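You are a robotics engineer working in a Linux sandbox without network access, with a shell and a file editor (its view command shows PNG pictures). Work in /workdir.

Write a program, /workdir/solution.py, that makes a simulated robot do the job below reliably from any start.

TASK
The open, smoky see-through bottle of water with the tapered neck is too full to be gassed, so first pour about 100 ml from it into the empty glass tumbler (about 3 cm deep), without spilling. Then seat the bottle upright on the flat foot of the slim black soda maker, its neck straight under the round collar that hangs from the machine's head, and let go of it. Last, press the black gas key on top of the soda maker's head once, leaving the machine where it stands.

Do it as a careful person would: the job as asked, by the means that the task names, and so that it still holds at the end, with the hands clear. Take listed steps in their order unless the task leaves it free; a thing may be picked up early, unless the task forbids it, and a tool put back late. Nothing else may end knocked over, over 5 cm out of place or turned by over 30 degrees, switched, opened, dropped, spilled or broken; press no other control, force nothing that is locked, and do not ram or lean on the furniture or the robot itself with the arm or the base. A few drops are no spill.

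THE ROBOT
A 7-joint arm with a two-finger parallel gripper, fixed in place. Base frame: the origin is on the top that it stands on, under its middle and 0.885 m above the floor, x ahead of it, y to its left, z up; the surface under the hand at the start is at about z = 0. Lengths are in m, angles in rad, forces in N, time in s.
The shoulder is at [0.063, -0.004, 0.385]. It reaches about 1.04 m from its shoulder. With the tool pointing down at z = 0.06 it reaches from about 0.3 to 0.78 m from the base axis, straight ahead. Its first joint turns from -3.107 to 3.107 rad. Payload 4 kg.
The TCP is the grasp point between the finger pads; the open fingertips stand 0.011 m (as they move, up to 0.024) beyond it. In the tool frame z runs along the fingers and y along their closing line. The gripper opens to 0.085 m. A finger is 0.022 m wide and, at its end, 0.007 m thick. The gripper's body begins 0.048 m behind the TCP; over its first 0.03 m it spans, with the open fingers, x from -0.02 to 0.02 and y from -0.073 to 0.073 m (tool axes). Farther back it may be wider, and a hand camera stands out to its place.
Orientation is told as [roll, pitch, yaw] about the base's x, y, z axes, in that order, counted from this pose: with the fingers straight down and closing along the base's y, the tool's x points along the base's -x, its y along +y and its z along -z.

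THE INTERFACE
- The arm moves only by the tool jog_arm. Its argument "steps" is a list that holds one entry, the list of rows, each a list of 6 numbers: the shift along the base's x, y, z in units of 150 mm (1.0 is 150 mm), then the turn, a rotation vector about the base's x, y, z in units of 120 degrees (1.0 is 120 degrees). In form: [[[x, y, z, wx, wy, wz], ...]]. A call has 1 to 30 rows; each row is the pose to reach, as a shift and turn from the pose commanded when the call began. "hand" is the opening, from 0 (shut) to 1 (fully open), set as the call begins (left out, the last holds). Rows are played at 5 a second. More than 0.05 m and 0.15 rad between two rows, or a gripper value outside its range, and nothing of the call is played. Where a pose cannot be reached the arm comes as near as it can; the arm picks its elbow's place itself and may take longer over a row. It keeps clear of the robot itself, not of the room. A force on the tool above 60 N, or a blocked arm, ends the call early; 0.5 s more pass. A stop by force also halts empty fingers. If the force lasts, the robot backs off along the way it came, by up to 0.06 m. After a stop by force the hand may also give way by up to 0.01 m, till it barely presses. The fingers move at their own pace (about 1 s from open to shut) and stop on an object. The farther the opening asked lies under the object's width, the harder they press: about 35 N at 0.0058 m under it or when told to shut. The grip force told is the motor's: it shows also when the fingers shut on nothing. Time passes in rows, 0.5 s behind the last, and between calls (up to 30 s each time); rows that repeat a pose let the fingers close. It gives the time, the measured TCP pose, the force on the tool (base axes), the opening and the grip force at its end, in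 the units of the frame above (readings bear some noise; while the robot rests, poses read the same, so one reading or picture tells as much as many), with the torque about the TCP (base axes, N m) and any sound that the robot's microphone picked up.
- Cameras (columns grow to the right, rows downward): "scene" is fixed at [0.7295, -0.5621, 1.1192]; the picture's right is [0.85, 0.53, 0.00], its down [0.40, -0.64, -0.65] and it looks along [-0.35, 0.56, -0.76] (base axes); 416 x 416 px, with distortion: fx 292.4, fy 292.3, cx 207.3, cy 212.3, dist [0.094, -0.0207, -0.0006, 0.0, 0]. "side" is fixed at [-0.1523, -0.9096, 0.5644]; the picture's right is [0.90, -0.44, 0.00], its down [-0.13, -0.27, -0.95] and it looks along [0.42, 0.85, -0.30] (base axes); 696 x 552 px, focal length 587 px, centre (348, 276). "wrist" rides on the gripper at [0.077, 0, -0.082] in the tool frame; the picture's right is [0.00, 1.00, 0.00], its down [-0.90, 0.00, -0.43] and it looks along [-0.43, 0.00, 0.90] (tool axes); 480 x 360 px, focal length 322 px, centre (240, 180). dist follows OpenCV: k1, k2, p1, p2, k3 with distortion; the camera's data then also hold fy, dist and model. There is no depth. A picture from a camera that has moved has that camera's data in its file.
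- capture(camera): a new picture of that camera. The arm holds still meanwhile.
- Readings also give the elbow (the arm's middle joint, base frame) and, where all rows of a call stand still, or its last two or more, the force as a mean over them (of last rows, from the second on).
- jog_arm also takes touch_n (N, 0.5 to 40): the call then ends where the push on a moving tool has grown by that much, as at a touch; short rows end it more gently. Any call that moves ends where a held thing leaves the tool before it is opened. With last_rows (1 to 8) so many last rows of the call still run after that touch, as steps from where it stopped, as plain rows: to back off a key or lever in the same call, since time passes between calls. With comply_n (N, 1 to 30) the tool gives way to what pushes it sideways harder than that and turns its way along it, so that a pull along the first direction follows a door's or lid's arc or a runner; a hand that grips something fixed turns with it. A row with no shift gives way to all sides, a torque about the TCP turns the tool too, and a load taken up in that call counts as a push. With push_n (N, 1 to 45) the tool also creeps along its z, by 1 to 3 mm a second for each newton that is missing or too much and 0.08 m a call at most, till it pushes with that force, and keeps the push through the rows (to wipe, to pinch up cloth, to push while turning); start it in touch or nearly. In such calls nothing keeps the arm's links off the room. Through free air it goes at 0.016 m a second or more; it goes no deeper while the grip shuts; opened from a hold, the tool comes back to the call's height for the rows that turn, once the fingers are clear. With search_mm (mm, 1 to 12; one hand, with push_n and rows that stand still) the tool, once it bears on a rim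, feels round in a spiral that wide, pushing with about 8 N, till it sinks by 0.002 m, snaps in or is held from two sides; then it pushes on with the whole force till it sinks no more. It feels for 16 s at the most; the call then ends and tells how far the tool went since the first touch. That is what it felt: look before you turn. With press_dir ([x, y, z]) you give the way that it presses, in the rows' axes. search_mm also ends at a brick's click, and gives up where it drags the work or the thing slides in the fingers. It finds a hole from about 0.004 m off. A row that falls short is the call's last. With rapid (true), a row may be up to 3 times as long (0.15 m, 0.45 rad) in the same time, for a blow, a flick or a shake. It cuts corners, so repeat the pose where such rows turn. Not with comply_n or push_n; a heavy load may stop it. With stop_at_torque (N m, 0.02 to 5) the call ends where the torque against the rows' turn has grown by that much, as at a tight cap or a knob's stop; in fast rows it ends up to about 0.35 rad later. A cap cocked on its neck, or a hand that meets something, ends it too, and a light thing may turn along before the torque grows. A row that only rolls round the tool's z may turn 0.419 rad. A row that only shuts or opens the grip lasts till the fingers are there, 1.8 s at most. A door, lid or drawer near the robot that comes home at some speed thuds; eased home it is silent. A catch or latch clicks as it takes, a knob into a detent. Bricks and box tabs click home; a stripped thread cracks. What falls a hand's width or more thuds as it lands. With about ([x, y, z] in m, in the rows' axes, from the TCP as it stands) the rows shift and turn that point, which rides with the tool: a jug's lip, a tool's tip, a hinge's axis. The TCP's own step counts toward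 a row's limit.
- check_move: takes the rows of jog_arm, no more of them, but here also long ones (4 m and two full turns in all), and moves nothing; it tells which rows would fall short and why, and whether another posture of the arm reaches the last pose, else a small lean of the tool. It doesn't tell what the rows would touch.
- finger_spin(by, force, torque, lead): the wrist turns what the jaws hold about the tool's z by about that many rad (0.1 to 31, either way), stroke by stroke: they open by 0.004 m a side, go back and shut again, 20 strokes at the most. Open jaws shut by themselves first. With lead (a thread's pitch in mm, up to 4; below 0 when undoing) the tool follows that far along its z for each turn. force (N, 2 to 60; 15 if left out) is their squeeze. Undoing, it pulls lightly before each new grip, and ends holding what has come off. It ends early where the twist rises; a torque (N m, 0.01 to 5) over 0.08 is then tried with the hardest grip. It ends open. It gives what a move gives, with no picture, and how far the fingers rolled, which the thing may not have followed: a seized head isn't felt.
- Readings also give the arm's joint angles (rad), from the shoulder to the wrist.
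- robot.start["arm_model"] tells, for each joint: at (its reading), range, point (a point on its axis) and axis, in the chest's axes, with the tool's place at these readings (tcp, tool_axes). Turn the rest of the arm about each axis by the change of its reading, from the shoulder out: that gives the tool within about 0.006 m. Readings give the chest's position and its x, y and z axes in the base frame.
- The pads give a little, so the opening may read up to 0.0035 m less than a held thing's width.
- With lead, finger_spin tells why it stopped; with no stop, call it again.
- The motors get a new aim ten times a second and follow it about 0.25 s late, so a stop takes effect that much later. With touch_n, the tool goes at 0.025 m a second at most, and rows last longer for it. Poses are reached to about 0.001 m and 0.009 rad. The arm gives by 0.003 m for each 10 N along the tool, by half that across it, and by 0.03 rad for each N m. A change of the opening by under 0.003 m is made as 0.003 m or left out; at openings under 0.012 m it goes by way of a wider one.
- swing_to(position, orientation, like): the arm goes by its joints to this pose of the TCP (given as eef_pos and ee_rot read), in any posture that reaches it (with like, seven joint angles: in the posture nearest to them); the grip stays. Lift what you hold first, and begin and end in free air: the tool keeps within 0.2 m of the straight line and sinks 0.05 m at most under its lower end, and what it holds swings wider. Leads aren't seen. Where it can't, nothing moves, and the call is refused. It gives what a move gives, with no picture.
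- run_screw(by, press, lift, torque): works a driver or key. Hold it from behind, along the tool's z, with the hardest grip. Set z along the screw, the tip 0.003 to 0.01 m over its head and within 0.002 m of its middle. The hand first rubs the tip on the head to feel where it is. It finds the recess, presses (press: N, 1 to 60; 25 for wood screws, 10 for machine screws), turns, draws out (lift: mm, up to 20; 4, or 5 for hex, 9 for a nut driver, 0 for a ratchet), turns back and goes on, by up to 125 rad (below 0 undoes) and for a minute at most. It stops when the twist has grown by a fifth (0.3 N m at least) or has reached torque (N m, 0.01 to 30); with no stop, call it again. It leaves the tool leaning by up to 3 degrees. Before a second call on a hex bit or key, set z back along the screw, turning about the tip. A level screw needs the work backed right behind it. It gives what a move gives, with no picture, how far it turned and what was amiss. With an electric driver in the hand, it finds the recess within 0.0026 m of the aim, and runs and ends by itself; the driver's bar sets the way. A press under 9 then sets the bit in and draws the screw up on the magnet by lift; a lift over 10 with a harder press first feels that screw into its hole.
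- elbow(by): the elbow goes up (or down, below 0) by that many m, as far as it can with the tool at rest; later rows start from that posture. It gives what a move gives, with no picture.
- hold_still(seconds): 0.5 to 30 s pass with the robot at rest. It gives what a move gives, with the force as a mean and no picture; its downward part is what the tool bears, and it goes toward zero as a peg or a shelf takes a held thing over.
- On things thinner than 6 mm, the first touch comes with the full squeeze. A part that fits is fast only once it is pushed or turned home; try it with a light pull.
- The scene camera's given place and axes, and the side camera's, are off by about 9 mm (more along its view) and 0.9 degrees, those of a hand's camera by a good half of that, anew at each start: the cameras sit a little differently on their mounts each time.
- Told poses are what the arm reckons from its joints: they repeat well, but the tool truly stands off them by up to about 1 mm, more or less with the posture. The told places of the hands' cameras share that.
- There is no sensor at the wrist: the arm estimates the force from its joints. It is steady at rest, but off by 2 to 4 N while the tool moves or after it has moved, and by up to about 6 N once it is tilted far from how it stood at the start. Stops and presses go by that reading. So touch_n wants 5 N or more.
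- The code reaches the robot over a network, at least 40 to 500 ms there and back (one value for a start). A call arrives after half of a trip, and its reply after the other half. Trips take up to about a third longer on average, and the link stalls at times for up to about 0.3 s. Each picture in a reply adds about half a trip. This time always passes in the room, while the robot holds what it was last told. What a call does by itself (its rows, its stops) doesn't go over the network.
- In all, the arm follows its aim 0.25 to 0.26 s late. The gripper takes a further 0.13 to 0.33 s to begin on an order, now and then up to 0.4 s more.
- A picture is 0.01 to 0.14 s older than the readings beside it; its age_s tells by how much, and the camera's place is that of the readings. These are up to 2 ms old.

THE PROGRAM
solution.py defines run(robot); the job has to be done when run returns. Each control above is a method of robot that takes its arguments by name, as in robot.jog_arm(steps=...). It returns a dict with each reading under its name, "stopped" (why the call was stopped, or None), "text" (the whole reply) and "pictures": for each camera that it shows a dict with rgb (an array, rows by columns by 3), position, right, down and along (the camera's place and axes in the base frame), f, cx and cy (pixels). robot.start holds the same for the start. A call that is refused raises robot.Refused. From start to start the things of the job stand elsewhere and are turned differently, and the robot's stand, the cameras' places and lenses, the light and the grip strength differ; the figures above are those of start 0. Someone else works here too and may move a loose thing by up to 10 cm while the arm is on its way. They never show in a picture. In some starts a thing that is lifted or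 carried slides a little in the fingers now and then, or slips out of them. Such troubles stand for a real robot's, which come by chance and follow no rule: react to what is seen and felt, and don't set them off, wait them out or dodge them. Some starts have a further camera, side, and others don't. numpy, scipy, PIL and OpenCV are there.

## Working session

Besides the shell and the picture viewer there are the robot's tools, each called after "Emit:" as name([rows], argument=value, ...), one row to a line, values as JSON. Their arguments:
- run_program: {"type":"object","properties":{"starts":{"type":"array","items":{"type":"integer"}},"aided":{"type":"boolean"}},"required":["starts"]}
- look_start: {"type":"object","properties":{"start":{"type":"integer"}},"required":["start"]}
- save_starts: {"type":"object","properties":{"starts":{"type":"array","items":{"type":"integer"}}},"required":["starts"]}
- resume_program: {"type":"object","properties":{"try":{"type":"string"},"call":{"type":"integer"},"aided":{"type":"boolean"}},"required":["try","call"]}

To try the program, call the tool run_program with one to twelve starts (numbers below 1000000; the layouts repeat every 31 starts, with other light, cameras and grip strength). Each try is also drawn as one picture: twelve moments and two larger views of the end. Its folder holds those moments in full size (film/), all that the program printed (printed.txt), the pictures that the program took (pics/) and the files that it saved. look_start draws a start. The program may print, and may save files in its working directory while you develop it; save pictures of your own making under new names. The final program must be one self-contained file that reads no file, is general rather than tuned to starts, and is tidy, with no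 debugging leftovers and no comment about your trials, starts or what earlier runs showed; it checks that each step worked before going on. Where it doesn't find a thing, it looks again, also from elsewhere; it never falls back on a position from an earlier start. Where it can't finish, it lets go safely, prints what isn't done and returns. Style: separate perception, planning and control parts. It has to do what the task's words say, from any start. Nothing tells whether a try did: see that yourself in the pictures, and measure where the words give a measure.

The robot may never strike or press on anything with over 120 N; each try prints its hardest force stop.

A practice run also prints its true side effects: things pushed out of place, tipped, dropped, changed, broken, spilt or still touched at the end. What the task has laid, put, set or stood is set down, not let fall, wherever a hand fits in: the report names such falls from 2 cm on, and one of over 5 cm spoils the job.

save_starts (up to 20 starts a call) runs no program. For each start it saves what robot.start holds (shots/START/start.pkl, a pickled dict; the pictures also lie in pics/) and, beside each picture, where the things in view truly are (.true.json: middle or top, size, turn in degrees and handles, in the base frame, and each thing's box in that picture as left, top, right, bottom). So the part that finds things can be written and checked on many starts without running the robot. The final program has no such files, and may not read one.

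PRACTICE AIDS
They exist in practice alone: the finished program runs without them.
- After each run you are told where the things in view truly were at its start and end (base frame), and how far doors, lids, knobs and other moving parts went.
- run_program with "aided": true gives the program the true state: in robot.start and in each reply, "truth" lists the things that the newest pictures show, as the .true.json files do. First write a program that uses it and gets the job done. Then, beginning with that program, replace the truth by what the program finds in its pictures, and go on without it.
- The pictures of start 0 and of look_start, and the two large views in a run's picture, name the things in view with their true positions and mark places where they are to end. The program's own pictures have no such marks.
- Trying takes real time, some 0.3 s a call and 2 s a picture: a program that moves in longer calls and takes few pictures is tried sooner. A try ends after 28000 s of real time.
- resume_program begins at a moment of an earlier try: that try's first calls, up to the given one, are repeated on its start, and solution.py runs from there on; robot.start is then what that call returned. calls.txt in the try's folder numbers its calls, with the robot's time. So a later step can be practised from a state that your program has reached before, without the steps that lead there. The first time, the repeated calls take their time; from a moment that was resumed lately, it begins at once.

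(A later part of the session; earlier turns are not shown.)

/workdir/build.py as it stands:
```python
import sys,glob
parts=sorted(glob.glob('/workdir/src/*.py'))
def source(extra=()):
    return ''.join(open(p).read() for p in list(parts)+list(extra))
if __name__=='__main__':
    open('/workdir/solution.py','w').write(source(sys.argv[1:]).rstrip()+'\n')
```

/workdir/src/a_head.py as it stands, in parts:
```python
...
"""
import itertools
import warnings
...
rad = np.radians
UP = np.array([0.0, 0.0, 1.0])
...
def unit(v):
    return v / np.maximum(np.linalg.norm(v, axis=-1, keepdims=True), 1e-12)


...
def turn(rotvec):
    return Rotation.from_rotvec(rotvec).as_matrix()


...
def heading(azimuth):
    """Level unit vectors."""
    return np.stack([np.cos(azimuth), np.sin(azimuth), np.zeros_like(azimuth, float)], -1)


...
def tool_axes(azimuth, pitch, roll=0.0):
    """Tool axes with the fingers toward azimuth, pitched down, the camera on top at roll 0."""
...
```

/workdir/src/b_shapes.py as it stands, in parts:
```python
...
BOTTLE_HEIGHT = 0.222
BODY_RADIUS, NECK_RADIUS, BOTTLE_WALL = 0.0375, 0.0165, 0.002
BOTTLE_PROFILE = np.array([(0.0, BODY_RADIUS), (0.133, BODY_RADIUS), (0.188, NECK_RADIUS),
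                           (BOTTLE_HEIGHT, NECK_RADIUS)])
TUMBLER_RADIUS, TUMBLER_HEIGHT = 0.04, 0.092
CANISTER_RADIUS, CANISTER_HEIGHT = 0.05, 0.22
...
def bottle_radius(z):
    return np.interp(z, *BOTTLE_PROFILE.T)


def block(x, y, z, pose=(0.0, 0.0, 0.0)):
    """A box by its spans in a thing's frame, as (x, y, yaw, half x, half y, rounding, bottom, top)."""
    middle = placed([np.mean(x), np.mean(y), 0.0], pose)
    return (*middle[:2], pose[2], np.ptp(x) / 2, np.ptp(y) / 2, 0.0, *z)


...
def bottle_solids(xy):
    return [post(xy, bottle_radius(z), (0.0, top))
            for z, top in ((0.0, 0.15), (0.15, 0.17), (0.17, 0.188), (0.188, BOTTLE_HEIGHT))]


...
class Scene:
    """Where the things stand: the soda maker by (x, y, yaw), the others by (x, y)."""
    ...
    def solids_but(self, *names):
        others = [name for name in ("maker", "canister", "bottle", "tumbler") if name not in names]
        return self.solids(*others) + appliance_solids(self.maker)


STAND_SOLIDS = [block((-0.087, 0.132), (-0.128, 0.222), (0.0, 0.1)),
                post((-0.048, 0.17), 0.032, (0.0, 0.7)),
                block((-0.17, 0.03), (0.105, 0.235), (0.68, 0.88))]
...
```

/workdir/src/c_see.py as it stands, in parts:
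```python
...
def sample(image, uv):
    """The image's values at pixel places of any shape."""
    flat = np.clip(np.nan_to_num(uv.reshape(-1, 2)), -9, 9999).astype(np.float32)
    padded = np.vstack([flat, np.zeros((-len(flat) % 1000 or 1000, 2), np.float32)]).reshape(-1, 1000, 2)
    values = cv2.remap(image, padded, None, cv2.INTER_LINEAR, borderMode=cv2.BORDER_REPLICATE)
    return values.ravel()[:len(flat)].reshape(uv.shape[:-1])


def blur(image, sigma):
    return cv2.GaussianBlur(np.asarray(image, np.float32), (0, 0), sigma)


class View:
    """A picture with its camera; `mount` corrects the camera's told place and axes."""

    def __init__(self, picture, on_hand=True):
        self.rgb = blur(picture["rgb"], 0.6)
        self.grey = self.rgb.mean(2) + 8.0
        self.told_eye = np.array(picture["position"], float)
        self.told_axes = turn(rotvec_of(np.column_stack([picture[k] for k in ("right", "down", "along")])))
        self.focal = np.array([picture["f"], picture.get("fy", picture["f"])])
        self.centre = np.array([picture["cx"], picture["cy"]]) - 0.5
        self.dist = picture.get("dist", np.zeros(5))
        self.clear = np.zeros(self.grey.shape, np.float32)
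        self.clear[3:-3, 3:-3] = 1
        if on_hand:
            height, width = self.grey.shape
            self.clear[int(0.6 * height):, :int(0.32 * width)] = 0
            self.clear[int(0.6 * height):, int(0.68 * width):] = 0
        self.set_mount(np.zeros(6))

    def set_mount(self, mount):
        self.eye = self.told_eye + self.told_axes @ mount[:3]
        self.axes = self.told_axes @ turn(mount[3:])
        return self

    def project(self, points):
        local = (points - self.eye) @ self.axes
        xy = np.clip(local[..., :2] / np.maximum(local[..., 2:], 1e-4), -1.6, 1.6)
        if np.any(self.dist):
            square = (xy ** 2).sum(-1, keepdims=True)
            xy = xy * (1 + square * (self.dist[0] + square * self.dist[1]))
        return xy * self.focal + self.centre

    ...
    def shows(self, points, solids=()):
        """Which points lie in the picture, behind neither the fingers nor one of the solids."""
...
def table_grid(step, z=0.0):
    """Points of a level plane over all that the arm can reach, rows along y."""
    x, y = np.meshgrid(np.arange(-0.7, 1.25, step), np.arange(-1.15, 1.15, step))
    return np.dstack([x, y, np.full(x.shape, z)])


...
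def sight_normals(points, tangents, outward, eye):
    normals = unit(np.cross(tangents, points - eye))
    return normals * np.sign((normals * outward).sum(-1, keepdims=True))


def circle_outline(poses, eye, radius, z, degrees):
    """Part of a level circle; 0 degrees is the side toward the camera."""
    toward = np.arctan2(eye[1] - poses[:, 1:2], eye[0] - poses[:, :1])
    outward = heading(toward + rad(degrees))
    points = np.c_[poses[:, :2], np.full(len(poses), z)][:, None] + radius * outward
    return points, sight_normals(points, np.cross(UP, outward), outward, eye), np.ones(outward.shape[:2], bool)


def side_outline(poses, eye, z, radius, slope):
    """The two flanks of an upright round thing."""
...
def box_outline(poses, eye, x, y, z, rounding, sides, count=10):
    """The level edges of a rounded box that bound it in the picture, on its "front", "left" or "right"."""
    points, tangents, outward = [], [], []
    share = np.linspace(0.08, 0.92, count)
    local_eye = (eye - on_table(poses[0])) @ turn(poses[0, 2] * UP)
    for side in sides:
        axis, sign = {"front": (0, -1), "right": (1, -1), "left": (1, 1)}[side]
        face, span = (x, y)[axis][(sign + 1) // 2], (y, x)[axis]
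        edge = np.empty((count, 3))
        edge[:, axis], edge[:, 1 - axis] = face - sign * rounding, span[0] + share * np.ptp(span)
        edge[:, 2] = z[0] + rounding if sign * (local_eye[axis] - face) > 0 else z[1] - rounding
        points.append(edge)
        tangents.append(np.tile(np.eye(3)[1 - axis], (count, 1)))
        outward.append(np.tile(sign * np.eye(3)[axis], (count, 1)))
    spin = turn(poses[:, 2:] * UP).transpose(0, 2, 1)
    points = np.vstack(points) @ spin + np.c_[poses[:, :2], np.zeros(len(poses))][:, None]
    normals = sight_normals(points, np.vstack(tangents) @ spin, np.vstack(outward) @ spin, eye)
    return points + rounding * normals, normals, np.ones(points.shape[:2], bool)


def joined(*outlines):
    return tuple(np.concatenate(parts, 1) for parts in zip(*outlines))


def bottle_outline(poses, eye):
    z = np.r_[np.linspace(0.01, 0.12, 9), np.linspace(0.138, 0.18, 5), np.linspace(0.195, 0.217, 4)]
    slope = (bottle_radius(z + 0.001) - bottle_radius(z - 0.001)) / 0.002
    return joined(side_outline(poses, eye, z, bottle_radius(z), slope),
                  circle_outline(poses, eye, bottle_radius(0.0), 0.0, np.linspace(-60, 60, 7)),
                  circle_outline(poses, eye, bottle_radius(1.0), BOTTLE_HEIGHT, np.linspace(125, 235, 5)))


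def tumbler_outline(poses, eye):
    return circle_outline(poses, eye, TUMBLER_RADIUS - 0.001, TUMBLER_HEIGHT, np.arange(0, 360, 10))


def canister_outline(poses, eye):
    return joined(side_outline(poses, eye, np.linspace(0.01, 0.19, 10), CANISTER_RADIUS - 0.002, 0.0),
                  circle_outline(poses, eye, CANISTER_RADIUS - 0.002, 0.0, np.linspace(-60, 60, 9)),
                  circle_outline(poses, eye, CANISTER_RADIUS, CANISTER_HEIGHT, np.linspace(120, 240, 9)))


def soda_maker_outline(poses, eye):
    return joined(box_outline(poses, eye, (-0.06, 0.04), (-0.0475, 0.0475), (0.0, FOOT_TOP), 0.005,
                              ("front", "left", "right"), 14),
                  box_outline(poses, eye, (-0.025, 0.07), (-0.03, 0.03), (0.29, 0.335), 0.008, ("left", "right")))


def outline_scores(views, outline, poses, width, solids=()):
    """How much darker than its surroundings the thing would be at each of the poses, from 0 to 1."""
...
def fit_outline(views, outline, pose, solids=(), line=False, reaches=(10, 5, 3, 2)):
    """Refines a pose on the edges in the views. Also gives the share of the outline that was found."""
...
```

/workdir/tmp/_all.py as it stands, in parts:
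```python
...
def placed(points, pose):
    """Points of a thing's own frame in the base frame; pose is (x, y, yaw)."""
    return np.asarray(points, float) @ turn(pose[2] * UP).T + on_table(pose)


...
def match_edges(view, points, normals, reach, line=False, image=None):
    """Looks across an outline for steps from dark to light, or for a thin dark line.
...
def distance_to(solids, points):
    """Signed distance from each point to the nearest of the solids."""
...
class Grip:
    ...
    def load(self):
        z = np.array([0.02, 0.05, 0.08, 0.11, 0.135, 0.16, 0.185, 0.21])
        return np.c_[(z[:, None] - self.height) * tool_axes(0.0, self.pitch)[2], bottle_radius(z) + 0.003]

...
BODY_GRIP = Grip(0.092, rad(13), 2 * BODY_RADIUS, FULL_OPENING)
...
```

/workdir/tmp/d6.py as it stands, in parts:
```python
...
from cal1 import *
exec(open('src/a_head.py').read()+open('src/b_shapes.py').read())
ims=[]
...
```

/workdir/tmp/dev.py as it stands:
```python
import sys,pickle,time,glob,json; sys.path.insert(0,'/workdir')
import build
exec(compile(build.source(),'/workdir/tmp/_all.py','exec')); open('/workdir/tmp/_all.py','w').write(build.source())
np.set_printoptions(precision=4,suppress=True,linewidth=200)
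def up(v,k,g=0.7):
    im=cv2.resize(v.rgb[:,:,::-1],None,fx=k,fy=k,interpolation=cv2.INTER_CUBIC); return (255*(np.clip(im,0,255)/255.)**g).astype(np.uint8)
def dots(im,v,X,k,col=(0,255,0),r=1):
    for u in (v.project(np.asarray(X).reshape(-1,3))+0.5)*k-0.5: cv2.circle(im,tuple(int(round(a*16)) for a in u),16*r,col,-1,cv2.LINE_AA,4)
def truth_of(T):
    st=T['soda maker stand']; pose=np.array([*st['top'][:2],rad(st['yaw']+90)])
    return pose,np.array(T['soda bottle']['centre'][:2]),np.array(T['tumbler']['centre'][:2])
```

View /workdir/tmp/v.png

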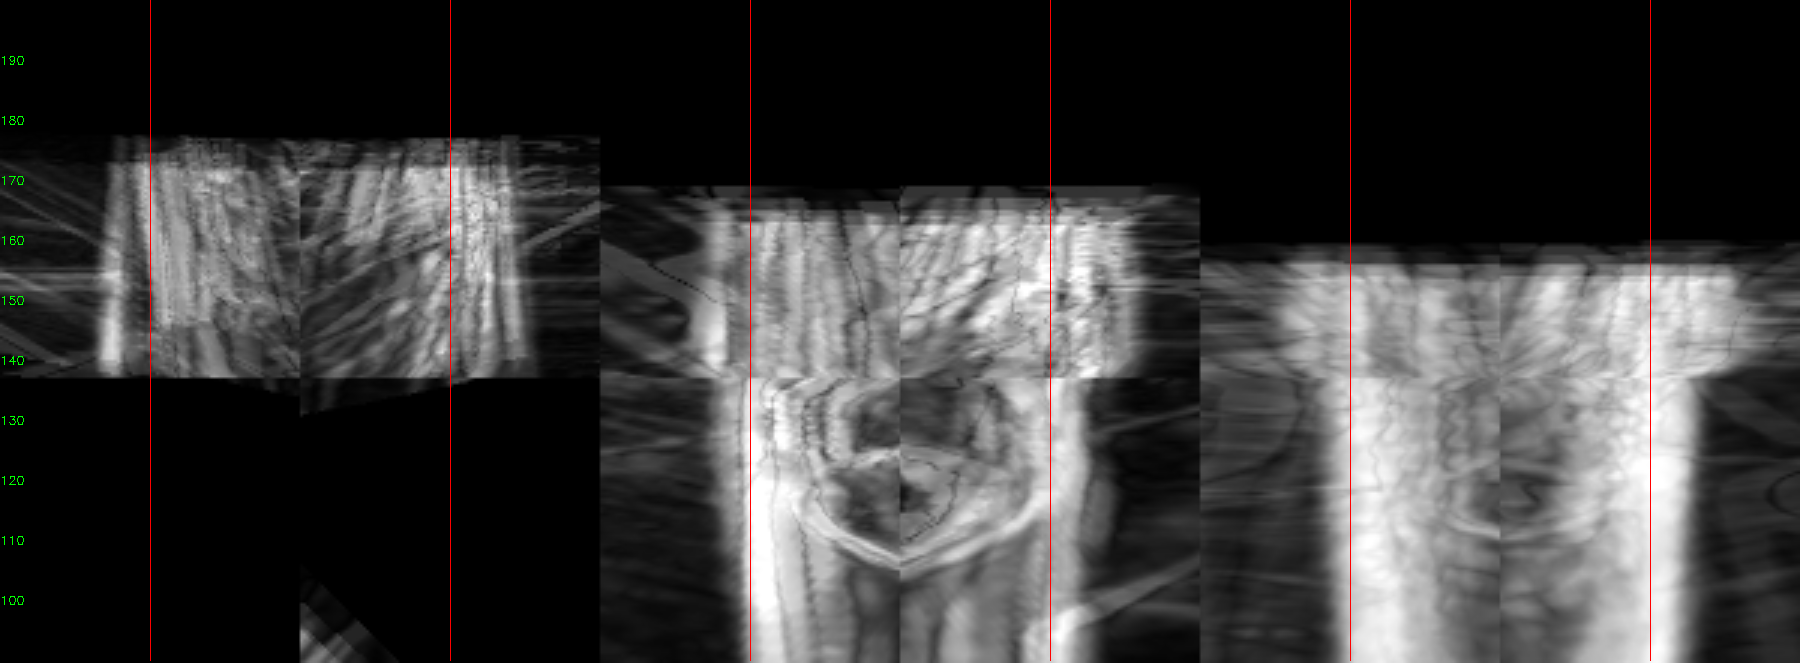

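```bash
cd /workdir; python - <<'EOF'
p='src/b_shapes.py'; s=open(p).read()
s=s.replace("0.0375, 0.0165, 0.002","0.038, 0.0168, 0.002").replace("(0.133, BODY_RADIUS), (0.188, NECK_RADIUS)","(0.14, BODY_RADIUS), (0.19, NECK_RADIUS)")
s=s.replace("((0.0, 0.15), (0.15, 0.17), (0.17, 0.188), (0.188, BOTTLE_HEIGHT))","((0.0, 0.155), (0.155, 0.172), (0.172, 0.19), (0.19, BOTTLE_HEIGHT))")
s=s.replace('''def block(''','''def bottle_slope(z):
    return (bottle_radius(z + 1e-4) - bottle_radius(z - 1e-4)) / 2e-4


def block(''',1)
open(p,'w').write(s)
p='src/c_see.py'; s=open(p).read()
a=s.index('def bottle_outline'); b=s.index('def tumbler_outline')
s=s[:a]+'''def bottle_outline(poses, eye):
    """Low down, the water's edge shows more than the faint wall around it."""
    z = np.r_[np.linspace(0.01, 0.13, 10), np.linspace(0.144, 0.184, 5), np.linspace(0.196, 0.217, 4)]
    radius = bottle_radius(z) - np.interp(z, [0.0, 0.13, 0.2], [BOTTLE_WALL, 0.0007, 0.0003])
    return joined(side_outline(poses, eye, z, radius, bottle_slope(z)),
                  circle_outline(poses, eye, BODY_RADIUS - BOTTLE_WALL, BOTTLE_WALL, np.linspace(-60, 60, 7)),
                  circle_outline(poses, eye, NECK_RADIUS, BOTTLE_HEIGHT, np.linspace(125, 235, 5)))


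'''+s[b:]
s=s.replace("TUMBLER_RADIUS - 0.001, TUMBLER_HEIGHT, np.arange(0, 360, 10))","TUMBLER_RADIUS - 0.0014, TUMBLER_HEIGHT - 0.001, np.arange(0, 360, 10))")
open(p,'w').write(s)
EOF
cat > src/c_see2.py <<'EOF'
# The bottle in the hand, and its water.

def colour_steps(view, points, normals, sigma):
    """The change of the logarithm of each colour outward across an outline."""
    uv = view.project(points)
    across = unit(view.project(points + 1e-4 * normals) - uv) * 1.5 * sigma
    return np.stack([sample(channel, uv + across) - sample(channel, uv - across)
                     for channel in view.log_colours(sigma)], -1)


def held_frames(shifts, height):
    """The bottle's base and axes for shifts (ahead, left, up, lean ahead, lean left) at the TCP."""
    axes = turn(np.c_[-shifts[:, 4], shifts[:, 3], np.zeros(len(shifts))])
    return shifts[:, :3] + height * (UP - axes[:, :, 2]), axes


def held_outline(shifts, eye, height):
    z = np.r_[np.linspace(0.112, 0.138, 8), np.linspace(0.142, 0.187, 12), np.linspace(0.193, 0.219, 6)]
    base, axes = held_frames(shifts, height)
    local_eye = ((eye - base)[:, None] @ axes)[:, 0]
    points, normals, used = side_outline(np.zeros((len(base), 2)), local_eye.T[..., None],
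                                         z, bottle_radius(z), bottle_slope(z))
    back = axes.transpose(0, 2, 1)
    return points @ back + base[:, None], normals @ back, used


def find_held(view, height):
    """How the bottle has shifted in the hand. The view's frame is that of the bottle as it was meant to be held."""
    spread = np.array([0.003, 0.001, 0.03, 0.2, 0.01])

    def scores(shifts, sigma):
        points, normals, used = held_outline(shifts, view.eye, height)
        used &= view.shows(points)
        steps = colour_steps(view, points, normals, sigma)
        beyond = colour_steps(view, points + 0.0008 * sigma * normals, normals, sigma)
        edge = (np.minimum(np.linalg.norm(steps, axis=-1) / 0.4, 1) * np.where(steps.sum(-1) > 0, 1, 0.5)
                - 0.5 * np.minimum(np.linalg.norm(beyond, axis=-1) / 0.4, 1))
        return (edge * used).sum(1) / (used.sum(1) + 6) - 0.02 * ((shifts / spread) ** 2).sum(1)

    rng = np.random.default_rng(0)
    shifts = np.array(list(itertools.product([-0.003, 0.0, 0.003], [0.0], np.arange(-0.036, 0.007, 0.0015),
                                             np.arange(-0.3, 0.31, 0.02), [0.0])))
    step = np.array([0.001, 0.0005, 0.001, 0.012, 0.005])
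    for sigma, keep, size in ((3.0, 60, 1.0), (2.0, 40, 0.7), (1.2, 20, 0.4), (1.2, 10, 0.25)):
        best = shifts[np.argsort(-scores(shifts, sigma))[:keep]]
        shifts = np.vstack([best, np.repeat(best, 40, 0) + rng.normal(0, size * step, (40 * keep, 5))])
    final = scores(shifts, 1.2)
    return shifts[np.argmax(final)], final.max()


def level_scores(view, base, axis, levels):
    """How much the water's shore shows at each level; base and axis place the bottle, nearly upright."""
    centres = base + levels[:, None] * axis
    toward = np.arctan2(*(view.eye - base)[1::-1])
    scores = []
    for degrees in (np.linspace(120, 240, 41), np.linspace(-55, 55, 25)):
        outward = heading(toward + rad(degrees))
        points = centres[:, None] + (bottle_radius(levels) - BOTTLE_WALL)[:, None, None] * outward
        normals = sight_normals(points, np.cross(UP, outward), outward, view.eye)
        steps, shown = colour_steps(view, points, normals, 1.2), view.shows(points)
        warmer = np.clip((steps[..., 0] - steps[..., 2]) / 0.1, -0.3, 1)
        other = np.minimum(np.linalg.norm(steps, axis=-1) / 0.2, 1)
        scores.append(((warmer + other) * shown).sum(1) / (2 * shown.sum(1) + 10))
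    return np.array(scores)


EOF
python - <<'EOF'
p='/workdir/src/c_see.py'; s=open(p).read()
s=s.replace('''    def project(self, points):''','''    def relative_to(self, origin, axes):
        """The same view in another frame."""
        other = copy.copy(self)
        other.eye, other.axes = (self.eye - origin) @ axes, axes.T @ self.axes
        return other

    def log_colours(self, sigma):
        if sigma not in self.logs:
            self.logs[sigma] = cv2.split(np.log(blur(self.rgb, sigma) + 8.0))
        return self.logs[sigma]

    def project(self, points):''',1)
s=s.replace('''        self.set_mount(np.zeros(6))
''','''        self.logs = {}
        self.set_mount(np.zeros(6))
''',1)
s=s.replace("on_hand=True","open_hand=True").replace("if on_hand:","if open_hand:")
open(p,'w').write(s)
p='/workdir/src/a_head.py'; s=open(p).read(); s=s.replace("import itertools","import copy\nimport itertools"); open(p,'w').write(s)
EOF
cat > tmp/t6.py <<'EOF'
exec(open('/workdir/tmp/dev.py').read())
np.set_printoptions(precision=1)
g=BODY_GRIP; ims=[]
for s in map(int,sys.argv[1:]):
    start,log=pickle.load(open(f'runs/007_start{s}/data.pkl','rb')); m=np.load(f'tmp/m{s}.npy')
    for tag,pics,tcp,ax,tr,_ in log:
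        if tag not in('shut','lifted','carried','80','up80','82','up82','84','up84'): continue
        v=View(pics['wrist'],False).set_mount(m)
        A=ax@tool_axes(0.,g.pitch).T; O=tcp-A[:,2]*g.height
        w=v.relative_to(O,A); t=time.time()
        sh,sc=find_held(w,g.height); t=time.time()-t
        b,R=held_frames(sh[None],g.height); base=O+A@b[0]; axis=A@R[0][:,2]
        T=tr['soda bottle']; err=(base+0.111*axis-T['centre'])@A
        out='%d %-8s sh %s lean %s sc %.2f err %s tilt %.1f/%d'%(s,tag,sh[:3]*1000,np.degrees(sh[3:]),sc,err*1000,np.degrees(np.arccos(axis[2])),T['tilt'])
        if axis[2]>0.9:
            lv=np.arange(0.05,0.17,0.00025); S=level_scores(v,base,axis,lv); k=S[0].argmax()
            out+=' level %.1f (%.2f; next %.2f)'%(lv[k]*1000,S[0,k],S[0][np.abs(lv-lv[k])>0.004].max())
        print(out)
        P,N,U=held_outline(sh[None],w.eye,g.height); im=up(v,1); dots(im,w,P[U],1); ims.append(im)
while len(ims)%4: ims.append(ims[0]*0)
cv2.imwrite('tmp/v.png',np.vstack([np.hstack(ims[i:i+4]) for i in range(0,min(len(ims),16),4)])); print(t)
EOF
python tmp/t6.py 0 2 3 5 6
```

```text
0 shut     sh [ 1.9  0.3 -0.9] lean [-2.   0.1] sc 0.73 err [ 1.1 -0.  -0.8] tilt 1.8/0 level 117.0 (0.73; next 0.33)
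0 lifted   sh [  2.5  -0.1 -15.7] lean [-0.9 -0.1] sc 0.66 err [ 1.5  0.4 -0.3] tilt 0.8/0 level 116.5 (0.83; next 0.33)
0 shut     sh [2.8 0.1 0.3] lean [-1.2  0.3] sc 0.70 err [ 1.   0.7 -0.4] tilt 1.3/0 level 116.8 (0.74; next 0.35)
0 lifted   sh [ 2.1  0.  -0.1] lean [-0.8  0.2] sc 0.67 err [ 1.5  0.5 -1. ] tilt 0.8/0 level 117.5 (0.73; next 0.35)
0 carried  sh [  4.8   0.5 -15.9] lean [0.7 0.1] sc 0.65 err [ 1.4  0.9 -0.1] tilt 0.8/0 level 115.8 (0.88; next 0.17)
0 80       sh [  2.2   0.  -21.4] lean [-10.   -0.3] sc 0.44 err [-2.9 -0.1 -6.5] tilt 73.6/71
0 up80     sh [  0.9   0.6 -17.9] lean [-6.4  0.4] sc 0.66 err [-2.3  0.9 -2.1] tilt 6.5/6 level 122.0 (0.89; next 0.57)
0 82       sh [  0.8   1.  -16.8] lean [-17.4   0.3] sc 0.32 err [-7.  1. -5.] tilt 69.3/65
0 up82     sh [  2.6   0.4 -15.2] lean [-7.8 -0.2] sc 0.66 err [-2.   0.8 -0.7] tilt 8.0/10 level 120.3 (0.89; next 0.59)
0 84       sh [  4.1   0.8 -15.7] lean [-9.5  0.2] sc 0.59 err [-1.   0.7 -2.1] tilt 77.6/78
0 up84     sh [  2.3   0.4 -15.1] lean [-7.2  0. ] sc 0.66 err [-2.2  0.8 -1.4] tilt 7.0/8 level 120.5 (0.89; next 0.63)
2 shut     sh [ 1.8  0.5 -3.1] lean [-1.9 -0.1] sc 0.63 err [ 0.3  0.3 -3.6] tilt 1.9/0 level 120.5 (0.83; next 0.23)
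2 lifted   sh [ 2.1  0.6 -3.1] lean [-1.9  0.1] sc 0.61 err [ 0.4  1.2 -3.1] tilt 1.8/0 level 120.0 (0.82; next 0.26)
2 carried  sh [ 0.9  0.1 -0.7] lean [-1.5  0. ] sc 0.73 err [-0.4 -0.3 -1.5] tilt 1.7/0 level 117.8 (0.86; next 0.33)
2 80       sh [ 0.5 -0.6 -0.8] lean [-1.2 -0.1] sc 0.70 err [-0.5 -0.2 -0.9] tilt 79.4/80
2 up80     sh [1.  0.2 0.1] lean [-1.4 -0. ] sc 0.72 err [-0.1 -0.1 -0.4] tilt 1.5/0 level 116.8 (0.87; next 0.31)
2 82       sh [-0.1 -0.7 -3.9] lean [-7.3 -0.4] sc 0.66 err [-2.7 -0.2 -2.7] tilt 77.9/79
2 up82     sh [-0.4  0.  -3.6] lean [-7.1 -0.3] sc 0.70 err [-2.2 -0.1 -3.2] tilt 6.9/6 level 121.8 (0.85; next 0.31)
2 84       sh [-1.2 -0.5 -5.2] lean [-7.7 -0.3] sc 0.68 err [-3.1 -0.4 -3.9] tilt 79.9/81
2 up84     sh [-0.7  0.3 -3.7] lean [-6.7 -0.3] sc 0.71 err [-3.1  0.7 -2.6] tilt 6.9/6 level 118.5 (0.86; next 0.30)
3 shut     sh [0.5 0.1 1.2] lean [-0.8  0.2] sc 0.59 err [-0.3  0.5  0.6] tilt 1.1/0 level 117.0 (0.88; next 0.39)
3 lifted   sh [0.9 0.2 0.5] lean [-1.5 -0.2] sc 0.59 err [ 0.  -0.2  0.5] tilt 1.5/0 level 117.3 (0.84; next 0.44)
3 carried  sh [ 0.9  0.9 -3.6] lean [-3.4 -0.2] sc 0.67 err [-0.   0.3  0.6] tilt 3.2/2 level 116.5 (0.85; next 0.30)
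3 80       sh [ -0.2  -1.1 -10. ] lean [-5.6  0. ] sc 0.56 err [-0.5 -1.9 -0.5] tilt 78.7/78
3 up80     sh [ -0.8   0.3 -12.6] lean [-9.5  0.2] sc 0.68 err [-2.1 -0.1 -2.2] tilt 9.6/6 level 123.3 (0.88; next 0.31)
3 82       sh [-0.  -0.5 -9.7] lean [-5.8 -0.4] sc 0.55 err [ 0.  -0.7  0. ] tilt 80.1/80
3 up82     sh [  0.8   0.4 -12.4] lean [-11.2  -0.1] sc 0.70 err [-1.6 -0.  -0.7] tilt 11.3/9 level 119.0 (0.87; next 0.27)
3 84       sh [ -0.5  -0.5 -12.9] lean [-10.4  -0. ] sc 0.48 err [-2.8 -1.4 -2.4] tilt 81.3/81
3 up84     sh [  0.    0.7 -12.8] lean [-10.5  -0.2] sc 0.70 err [-1.9  0.4 -1.1] tilt 10.2/8 level 113.0 (0.86; next 0.28)
5 shut     sh [1.4 0.7 0.6] lean [-1.1  0.3] sc 0.57 err [ 0.7  0.6 -0.1] tilt 1.6/0 level 116.5 (0.89; next 0.40)
5 lifted   sh [1.9 1.  0.4] lean [-1.2 -0.1] sc 0.60 err [ 1.2  0.7 -0.4] tilt 1.0/1 level 117.0 (0.87; next 0.42)
5 carried  sh [ 3.9  0.1 -2.1] lean [-5.6  0. ] sc 0.58 err [ 2.1  0.3 -2.5] tilt 5.6/0 level 118.5 (0.89; next 0.38)
5 80       sh [-0.1  0.1 -8.3] lean [-6.2  0.5] sc 0.58 err [-2.   0.1 -8.3] tilt 75.1/80
5 up80     sh [ 0.2  0.6 -0. ] lean [-0.2  0.1] sc 0.58 err [0.4 0.1 0.4] tilt 0.3/0 level 115.8 (0.89; next 0.35)
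5 82       sh [-2.9  1.3 -5.9] lean [-1.8 -0.5] sc 0.62 err [-3.1  1.8 -5.6] tilt 81.0/82
5 up82     sh [ 0.8  0.5 -0.7] lean [-1.8 -0.1] sc 0.56 err [ 0.9  0.7 -1. ] tilt 1.5/0 level 105.0 (0.89; next 0.37)
5 84       sh [ 0.4  0.2 -5.7] lean [-4.   0.2] sc 0.57 err [-0.1  0.3 -5.8] tilt 81.3/84
5 up84     sh [0.7 0.4 0.2] lean [-1.2  0.2] sc 0.61 err [1.  0.6 0.3] tilt 1.0/0 level 90.0 (0.89; next 0.38)
6 shut     sh [ 1.  -0.3  0. ] lean [-0.6 -0.2] sc 0.58 err [0.7 0.1 0.1] tilt 0.7/0 level 116.5 (0.88; next 0.40)
6 lifted   sh [  1.2  -0.3 -16.1] lean [-0.3  0.3] sc 0.63 err [ 0.6  0.5 -0.4] tilt 0.4/0 level 116.3 (0.89; next 0.43)
6 shut     sh [ 1.3 -0.1 -0. ] lean [-1.3 -0.1] sc 0.58 err [ 1.1  0.1 -0.3] tilt 1.3/0 level 116.5 (0.89; next 0.40)
6 lifted   sh [ 2.7  0.1 -0.9] lean [-1.7  0.1] sc 0.50 err [ 2.6  0.3 -1.8] tilt 1.9/0 level 117.5 (0.88; next 0.41)
6 carried  sh [  1.2   0.1 -16.9] lean [-0.8 -0.5] sc 0.67 err [-0.   0.8 -1.4] tilt 0.6/1 level 117.5 (0.89; next 0.30)
6 80       sh [  1.1  -0.6 -18.6] lean [-2.1 -0.4] sc 0.62 err [-0.9  0.  -0.4] tilt 79.1/79
6 up80     sh [  2.   -0.  -17.4] lean [-2.5 -0.2] sc 0.68 err [ 0.5  0.6 -0.5] tilt 2.1/1 level 116.5 (0.85; next 0.30)
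6 82       sh [  2.3  -0.9 -21.5] lean [-5.4 -0.4] sc 0.65 err [-0.9 -1.  -0.2] tilt 80.3/80
6 up82     sh [  3.   -0.4 -22.7] lean [-5.1  0. ] sc 0.68 err [-0.   0.8 -1.2] tilt 5.6/3 level 114.8 (0.89; next 0.29)
6 84       sh [  3.3  -0.7 -14.3] lean [-7.6 -0.5] sc 0.73 err [ 0.2 -0.3 -1.3] tilt 81.5/82
6 up84     sh [  0.2  -0.  -18.2] lean [-11.2  -0.2] sc 0.66 err [-4.8  0.6 -4.8] tilt 11.3/8 level 115.0 (0.88; next 0.23)
0.18769311904907227
```

```bash
cd /workdir
cat > tmp/t7.py <<'EOF'
exec(open('/workdir/tmp/dev.py').read())
rows=[]
for s in [0,3,5,8]:
    start,T,log=pickle.load(open(f'runs/005_start{s}/data.pkl','rb'))
    m=np.load(f'tmp/m6_{s}.npy'); pose,bo,tu=truth_of(T)
    V=[View(l[1]).set_mount(m) for l in log if l[0]=='survey']
    row=[]
    for z in (0.0,0.12,0.22,0.335,0.41):
        u,v=np.meshgrid(np.arange(-0.8,0.35,0.003),np.arange(0.75,-0.3,-0.003))
        G=placed(np.dstack([u,v,np.full(u.shape,z)]),pose); acc=0; n=0
        for w in V:
            sh=w.shows(G)[...,None]; uv=w.project(G)
            acc=acc+sh*np.stack([sample(np.ascontiguousarray(w.rgb[...,c]),uv) for c in (2,1,0)],-1); n=n+sh
        row.append(np.uint8(acc/np.maximum(n,1)))
    rows.append(np.hstack(row))
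cv2.imwrite('tmp/v.png',np.vstack(rows))
EOF
python tmp/t7.py
```

```text
(no output)
```

View /workdir/tmp/v.png

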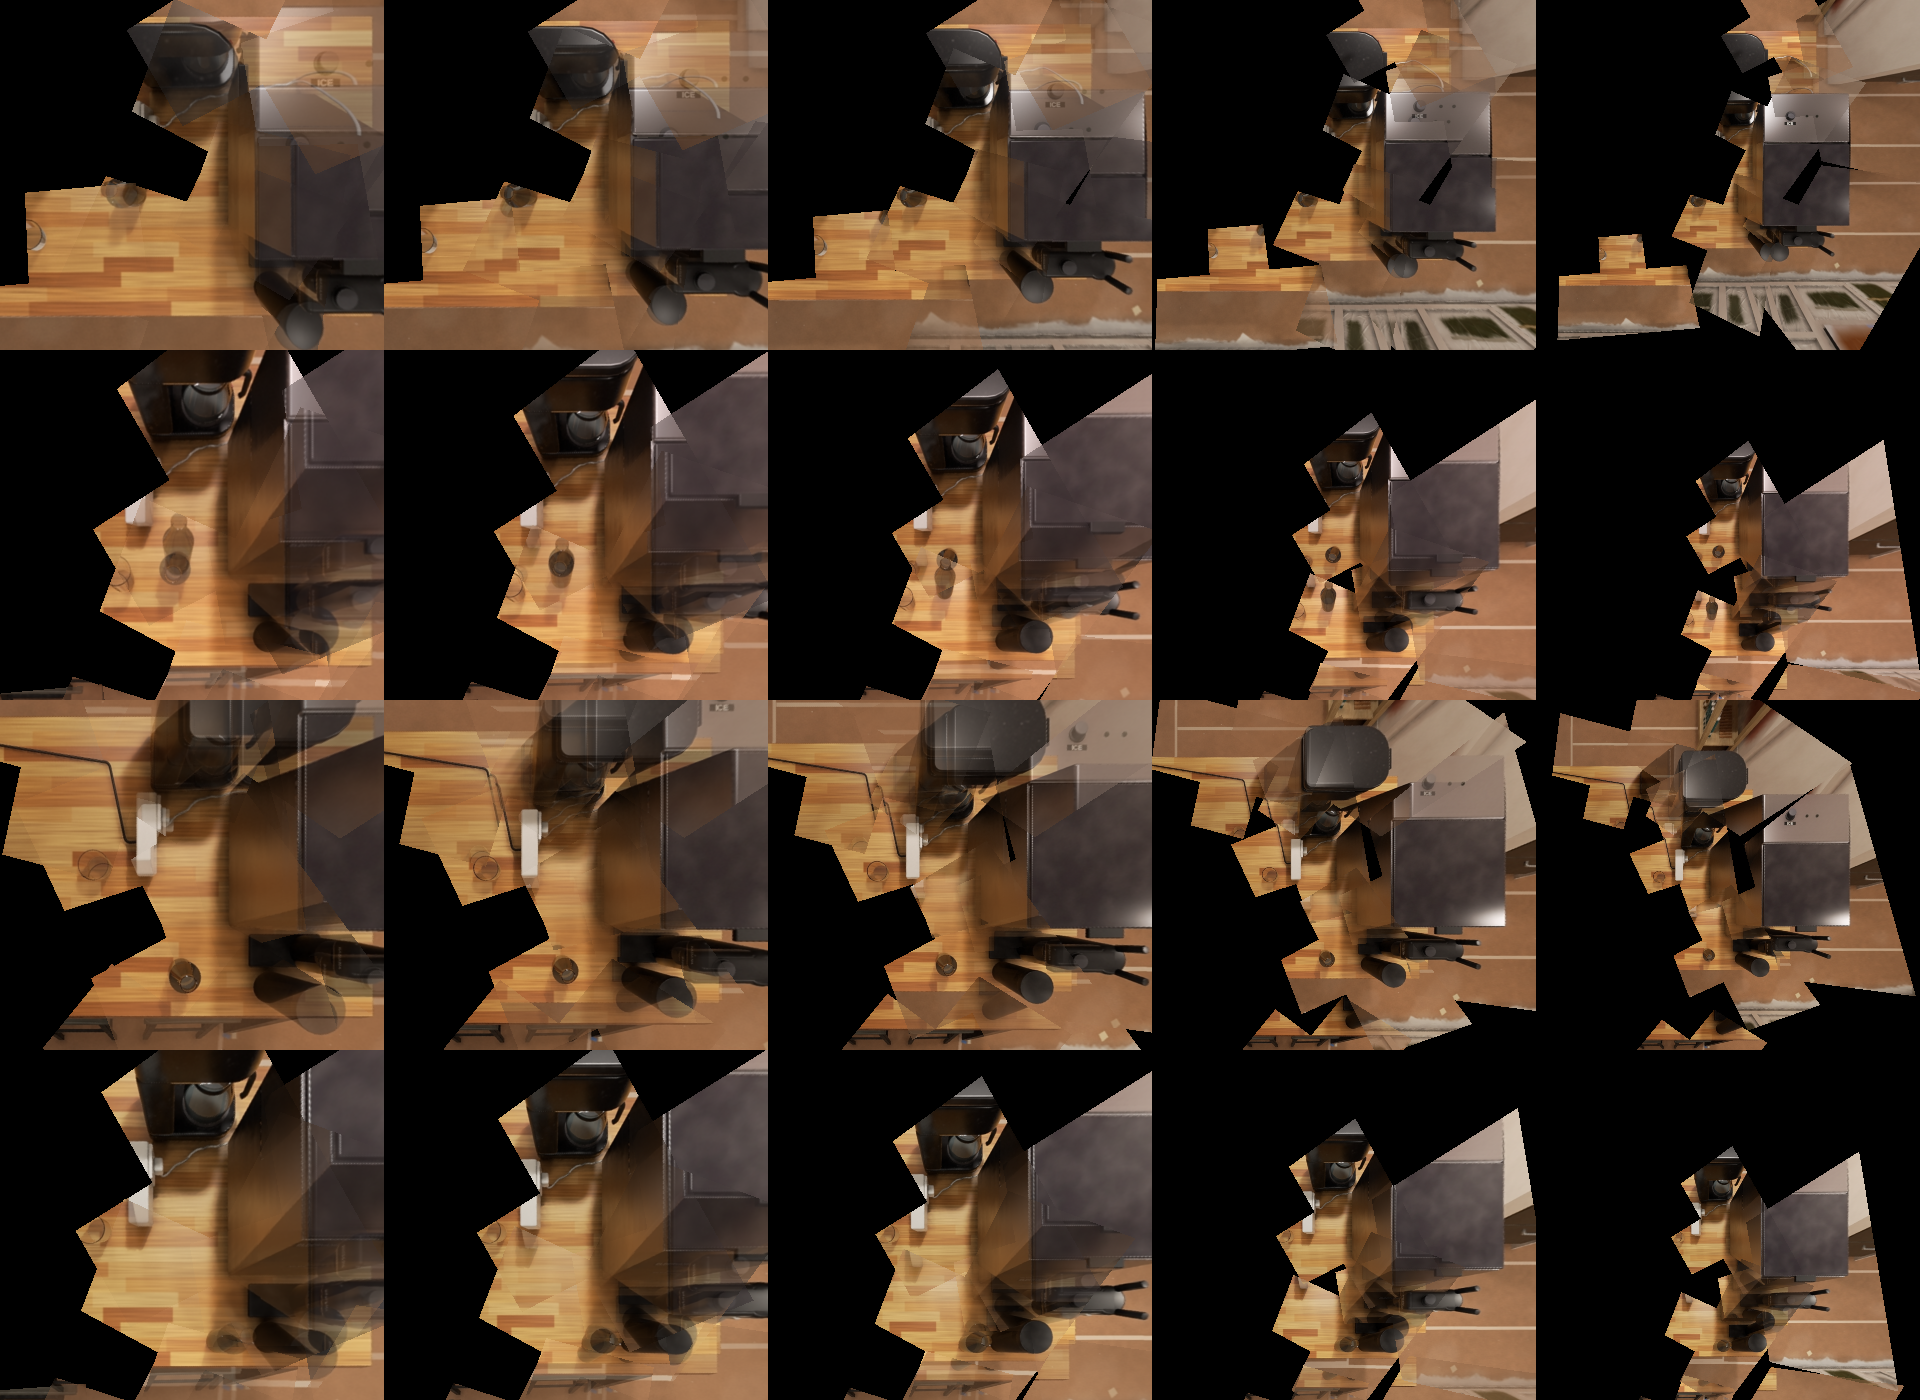

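```bash
cd /workdir; cat > src/c_see3.py <<'EOF'
# Finding the things anywhere on the table.

# Level patches of the drinks station, as (height, x span, y span, weight): dark tops weigh
# more than zero, and the free room about them, through which the table or floor shows, less.
STATION_PATCHES = [(0.41, (-0.11, 0.13), (0.085, 0.31), 2.0), (0.41, (-0.2, -0.15), (0.0, 0.3), -0.5),
                   (0.41, (0.16, 0.2), (0.08, 0.45), -1.0), (0.41, (-0.1, 0.1), (-0.22, -0.16), -0.5),
                   (0.34, (-0.02, 0.11), (-0.02, 0.02), 1.0), (0.34, (-0.33, -0.13), (0.49, 0.64), 1.0),
                   (0.22, (-0.025, 0.035), (-0.14, -0.08), 1.0), (0.22, (-0.03, 0.08), (-0.2, -0.175), -0.7),
                   (0.0, (-0.05, 0.0), (-0.035, 0.035), 1.0), (0.0, (-0.03, 0.04), (-0.14, -0.08), 1.0),
                   (0.0, (-0.3, -0.1), (-0.18, 0.04), -1.5)]
CANISTER_BAY = (0.005, -0.11, 0.0)


def darkness_maps(views, z, step):
    """Per view, how dark a level plane looks, from -1 (like the table) to 1; NaN where unseen."""
    grid, bright = table_grid(step, z), np.percentile([view.rgb[..., 0] for view in views], 80)
    return np.array([np.where(view.shows(grid), sample(np.clip((0.5 - view.rgb[..., 0] / bright) / 0.15, -1, 1),
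                                                       view.project(grid)), np.nan) for view in views])


def station_outline(poses, eye):
    """The soda maker with its neighbours, the canister and the ice maker's lid."""
    bay = poses[:, :2] + (turn(poses[:, 2:] * UP) @ CANISTER_BAY)[:, :2]
    return joined(soda_maker_outline(poses, eye), canister_outline(bay, eye),
                  box_outline(poses, eye, (-0.12, 0.14), (0.072, 0.325), (0.41, 0.41), 0.0, ("front", "right", "back")))


def find_station(views, step=0.01):
    """The rough pose of the soda maker among its neighbours, or None."""
    layers, margin = {}, 80
    for z in {patch[0] for patch in STATION_PATCHES}:
        maps = darkness_maps(views, z, step)
        layers[z] = np.pad(np.float32(np.nansum(maps, 0) / (np.isfinite(maps).sum(0) + 0.3)), margin)
    grid, peaks = table_grid(step), []
    rows, columns = grid.shape[:2]
    for yaw in np.arange(-np.pi, np.pi, rad(4)):
        score = np.zeros((rows, columns), np.float32)
        for z, x, y, weight in STATION_PATCHES:
            probes = list(itertools.product(np.linspace(*x, 3), np.linspace(*y, 4), [0.0]))
            for dx, dy, _ in np.rint(placed(probes, (0.0, 0.0, yaw)) / step).astype(int) + margin:
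                score += weight / len(probes) * layers[z][dy:dy + rows, dx:dx + columns]
        peaks.append((score.max(), *grid.reshape(-1, 3)[score.argmax(), :2], yaw))
    score, *pose = max(peaks)
    if score < 4.5:
        return None
    for width, spread in ((0.012, [0.012, 0.012, 0.04]), (0.005, [0.004, 0.004, 0.013])):
        poses = pose + np.array(list(itertools.product(range(-3, 4), repeat=3))) * spread
        pose = poses[np.argmax(outline_scores(views, station_outline, poses, width))]
    return fit_outline(views, station_outline, pose, reaches=(4, 3, 2))[0]


def open_places(grid, solids, radius):
    """Where on the table a thing of this radius can stand within the arm's reach."""
    spots = grid * [1, 1, 0] + 0.05 * UP
    return (distance_to(list(solids) + STAND_SOLIDS, spots) > radius) & (np.linalg.norm(spots, axis=-1) < 0.9)


def best_places(places, scores, least, count=3):
    """The places with the highest scores that lie well apart."""
    chosen = []
    for k in np.argsort(-scores)[:2000]:
        if scores[k] > least and all(np.linalg.norm(places[k] - other) > 0.05 for other in chosen):
            chosen.append(places[k])
    return chosen[:count]


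def bottle_candidates(views, solids, step=0.006):
    """Likely places of the bottle, the best first."""
    grid = table_grid(step)
    maps = np.concatenate([darkness_maps(views, z, step) for z in (0.03, 0.1)])
    dark = (np.nansum(maps, 0) > -0.4 * np.isfinite(maps).sum(0)) & open_places(grid, solids, BODY_RADIUS - 0.008)
    places = grid[dark][:, :2]
    if not len(places):
        return []
    return best_places(places, outline_scores(views, bottle_outline, places, 0.007), 0.2)


def tumbler_candidates(views, solids, step=0.002):
    """Likely places of the tumbler, whose rim is a thin dark ring, the best first."""
    grid = table_grid(step, TUMBLER_HEIGHT - 0.001)
    offsets = np.rint(heading(rad(np.arange(0, 360, 7.5)))[:, :2] * RIM_RADIUS / step).astype(int).reshape(6, -1, 2)
    ridge, count = np.zeros(grid.shape[:2], np.float32), np.zeros(grid.shape[:2], np.float32)
    for view in views:
        size = 2 * int(1.0 / max(view.eye[2] - TUMBLER_HEIGHT, 0.2)) + 3
        closed = cv2.morphologyEx(view.grey, cv2.MORPH_CLOSE, np.ones((size, size)))
        shown = view.shows(grid) & (np.linalg.norm(grid - view.eye, axis=2) < 0.85)
        ridge += shown * sample(np.minimum((1 - view.grey / closed) / 0.25, 1), view.project(grid))
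        count += shown
    ridge = ridge / np.maximum(count, 1)
    ridge = cv2.dilate(ridge, np.ones((2, 2))) - blur(ridge, 4)
    sectors = np.sort([np.mean([np.roll(ridge, (-dy, -dx), (0, 1)) for dx, dy in sector], 0) for sector in offsets], 0)
    free = open_places(grid, solids, TUMBLER_RADIUS - 0.008)
    return best_places(grid[free][:, :2], sectors[:5].mean(0)[free], 0.12)


EOF
python - <<'EOF'
p='/workdir/src/c_see.py'; s=open(p).read()
s=s.replace('''{"front": (0, -1), "right": (1, -1), "left": (1, 1)}''','''{"front": (0, -1), "back": (0, 1), "right": (1, -1), "left": (1, 1)}''')
s=s.replace('''that bound it in the picture, on its "front", "left" or "right".''','''that bound it in the picture, on the named sides.''')
s=s.replace("TUMBLER_RADIUS - 0.0014,","RIM_RADIUS,")
open(p,'w').write(s)
p='/workdir/src/b_shapes.py'; s=open(p).read()
s=s.replace("TUMBLER_RADIUS, TUMBLER_HEIGHT = 0.04, 0.092","TUMBLER_RADIUS, RIM_RADIUS, TUMBLER_HEIGHT = 0.04, 0.0386, 0.092")
open(p,'w').write(s)
EOF
cat > tmp/t8.py <<'EOF'
exec(open('/workdir/tmp/dev.py').read())
np.set_printoptions(precision=1)
_bp=best_places
def best_places(places,scores,least,count=3):
    c=_bp(places,scores,-9,3); print('   ',[(np.round((p-want)*1000).tolist(),round(float(scores[(places==p).all(1)][0]),2)) for p in c]); return c
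for s in [0,2,3,5,6,8,11,14]:
    start,T,log=pickle.load(open(f'runs/005_start{s}/data.pkl','rb'))
    m=np.load(f'tmp/m6_{s}.npy'); pose,bo,tu=truth_of(T)
    V=[View(p).set_mount(m) for p in [start['pictures']['wrist']]+[l[1] for l in log if l[0]=='survey']]
    t=time.time(); p=find_station(V); print(s,None if p is None else (p-pose)*1000,'%.1f'%(time.time()-t))
    sc=Scene(pose,placed(CANISTER_BAY,pose)[:2])
    t=time.time(); want=bo; bottle_candidates(V,sc.solids_but()); want=tu; t1=time.time(); sc.bottle=bo; tumbler_candidates(V,sc.solids_but())
print(t1-t,time.time()-t1)
EOF
sed -i 's/    if score < 4.5:/    if "DEBUG" in globals(): print(score, sorted(p[0] for p in peaks if abs(wrap(p[3] - pose[2])) > 0.3)[-1])\n    if score < 4.5:/' src/c_see3.py; sed -i '2i DEBUG=1' tmp/t8.py; python tmp/t8.py
```

```text
6.490759 5.257207
0 [ 1.3  0.3 18.7] 0.8
    [([-2.0, -3.0], 0.6), ([400.0, 111.0], 0.36), ([-38.0, 525.0], 0.17)]
    [([1.0, 0.0], 0.26), ([669.0, 476.0], 0.12), ([547.0, -144.0], 0.11)]
5.825975 5.288713
2 [ 0.5 -0.3 10.7] 0.7
    [([97.0, 161.0], 0.58), ([7.0, -1.0], 0.56), ([97.0, 215.0], 0.37)]
    [([2.0, -1.0], 0.59), ([498.0, -23.0], 0.1), ([528.0, -67.0], 0.1)]
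6.1404715 5.1880717
3 [0.3 0.3 4.4] 0.7
    [([0.0, -1.0], 0.75), ([-150.0, 461.0], 0.34), ([-42.0, -631.0], 0.31)]
    [([2.0, 0.0], 0.64), ([202.0, -1040.0], 0.14), ([88.0, -492.0], 0.13)]
6.2220664 4.8880134
5 [1.2 0.2 4.7] 0.7
    [([-4.0, -2.0], 0.62), ([236.0, 70.0], 0.5), ([-202.0, -170.0], 0.34)]
    [([2.0, 1.0], 0.69), ([72.0, 31.0], 0.18), ([220.0, -885.0], 0.16)]
5.3460097 4.9387064
6 [ 2.2  0.9 10.4] 0.8
    [([-6.0, 1.0], 0.61), ([-234.0, -533.0], 0.35), ([174.0, 313.0], 0.34)]
    [([1.0, -1.0], 0.59), ([-19.0, 295.0], 0.18), ([-155.0, 339.0], 0.16)]
5.4935813 5.080906
8 [ 1.1 -1.5  7.4] 0.7
    [([2.0, -1.0], 0.58), ([14.0, 149.0], 0.34), ([-310.0, -637.0], 0.31)]
    [([0.0, 0.0], 0.74), ([486.0, -980.0], 0.16), ([174.0, -616.0], 0.14)]
5.5333567 4.8311086
11 [ 0.6 -0.   3.6] 0.7
    [([3.0, 1.0], 0.6), ([-63.0, 361.0], 0.48), ([-63.0, 415.0], 0.28)]
    [([2.0, 0.0], 0.42), ([38.0, -462.0], 0.16), ([28.0, -70.0], 0.14)]
5.491078 4.7073846
14 [ 1.6 -0.7 10.3] 1.0
    [([2.0, 5.0], 0.67), ([-130.0, -787.0], 0.34), ([320.0, 131.0], 0.31)]
    [([1.0, -1.0], 0.51), ([21.0, -403.0], 0.19), ([-171.0, 403.0], 0.17)]
0.42267918586730957 1.3600993156433105
```

```bash
cd /workdir; cat > tmp/t9.py <<'EOF'
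exec(open('/workdir/tmp/dev.py').read())
res={}; ims=[]
for s in [0,2,3,5,6,8,11,14]:
    start,T,log=pickle.load(open(f'runs/005_start{s}/data.pkl','rb'))
    m=np.load(f'tmp/m{s}.npy'); pose,bo,tu=truth_of(T)
    for tag,pic,tcp,ax in log:
        v=View(pic).set_mount(m)
        if tag in('survey','maker','maker_top'):
            P,N,U=(a[0] for a in station_outline(pose[None],v.eye))
            f,ac,con=match_edges(v,P,N,5)
            r=((f-v.project(P))*ac).sum(1)*np.linalg.norm(P-v.eye,axis=1)/322*1000
            r[(con<0.08)|~U|~v.shows(P)]=np.nan
            res.setdefault(tag,[]).append(r)
            if tag!='survey' and s in(2,5,11):
                im=up(v,2,0.5); dots(im,v,P[U],2); ims.append(im[:,160:800])
np.set_printoptions(precision=1,linewidth=250)
parts=[('foot front',14),('foot left',14),('foot right',14),('head left',10),('head right',10),('can L',10),('can R',10),('can base',9),('can top',9),('lid front',10),('lid right',10),('lid back',10)]
for t,r in res.items():
    r=np.array(r); k=0; o=[]
    for n,c in parts: o.append('%s %.1f±%.1f(%d)'%(n,np.nanmedian(r[:,k:k+c]),np.nanstd(r[:,k:k+c]),np.isfinite(r[:,k:k+c]).sum())); k+=c
    print(t,' | '.join(o))
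cv2.imwrite('tmp/v.png',np.vstack([np.hstack(ims[0::2]),np.hstack(ims[1::2])]))
EOF
python tmp/t9.py 2>/dev/null
```

```text
survey foot front -1.1±1.5(304) | foot left 1.8±2.3(154) | foot right 1.8±1.8(292) | head left -0.2±2.3(133) | head right -1.2±2.9(131) | can L -0.9±1.1(162) | can R -0.9±2.6(200) | can base -0.6±1.8(206) | can top -1.5±0.8(136) | lid front 1.8±2.6(86) | lid right -0.9±2.8(83) | lid back -2.6±1.5(39)
maker foot front -0.9±0.5(98) | foot left 1.4±0.9(98) | foot right 1.5±1.3(98) | head left -2.0±2.6(20) | head right -1.4±2.9(49) | can L -0.4±1.0(22) | can R -0.4±1.1(70) | can base -0.1±0.7(47) | can top -1.6±0.6(48) | lid front nan±nan(0) | lid right nan±nan(0) | lid back nan±nan(0)
maker_top foot front -0.1±0.6(112) | foot left 1.2±0.8(112) | foot right 2.0±0.9(112) | head left -1.7±0.8(80) | head right -1.1±1.8(79) | can L -0.2±0.9(13) | can R -0.9±1.1(80) | can base -0.0±1.5(67) | can top -1.9±0.6(72) | lid front 0.7±0.9(5) | lid right 0.5±2.2(22) | lid back nan±nan(0)
```

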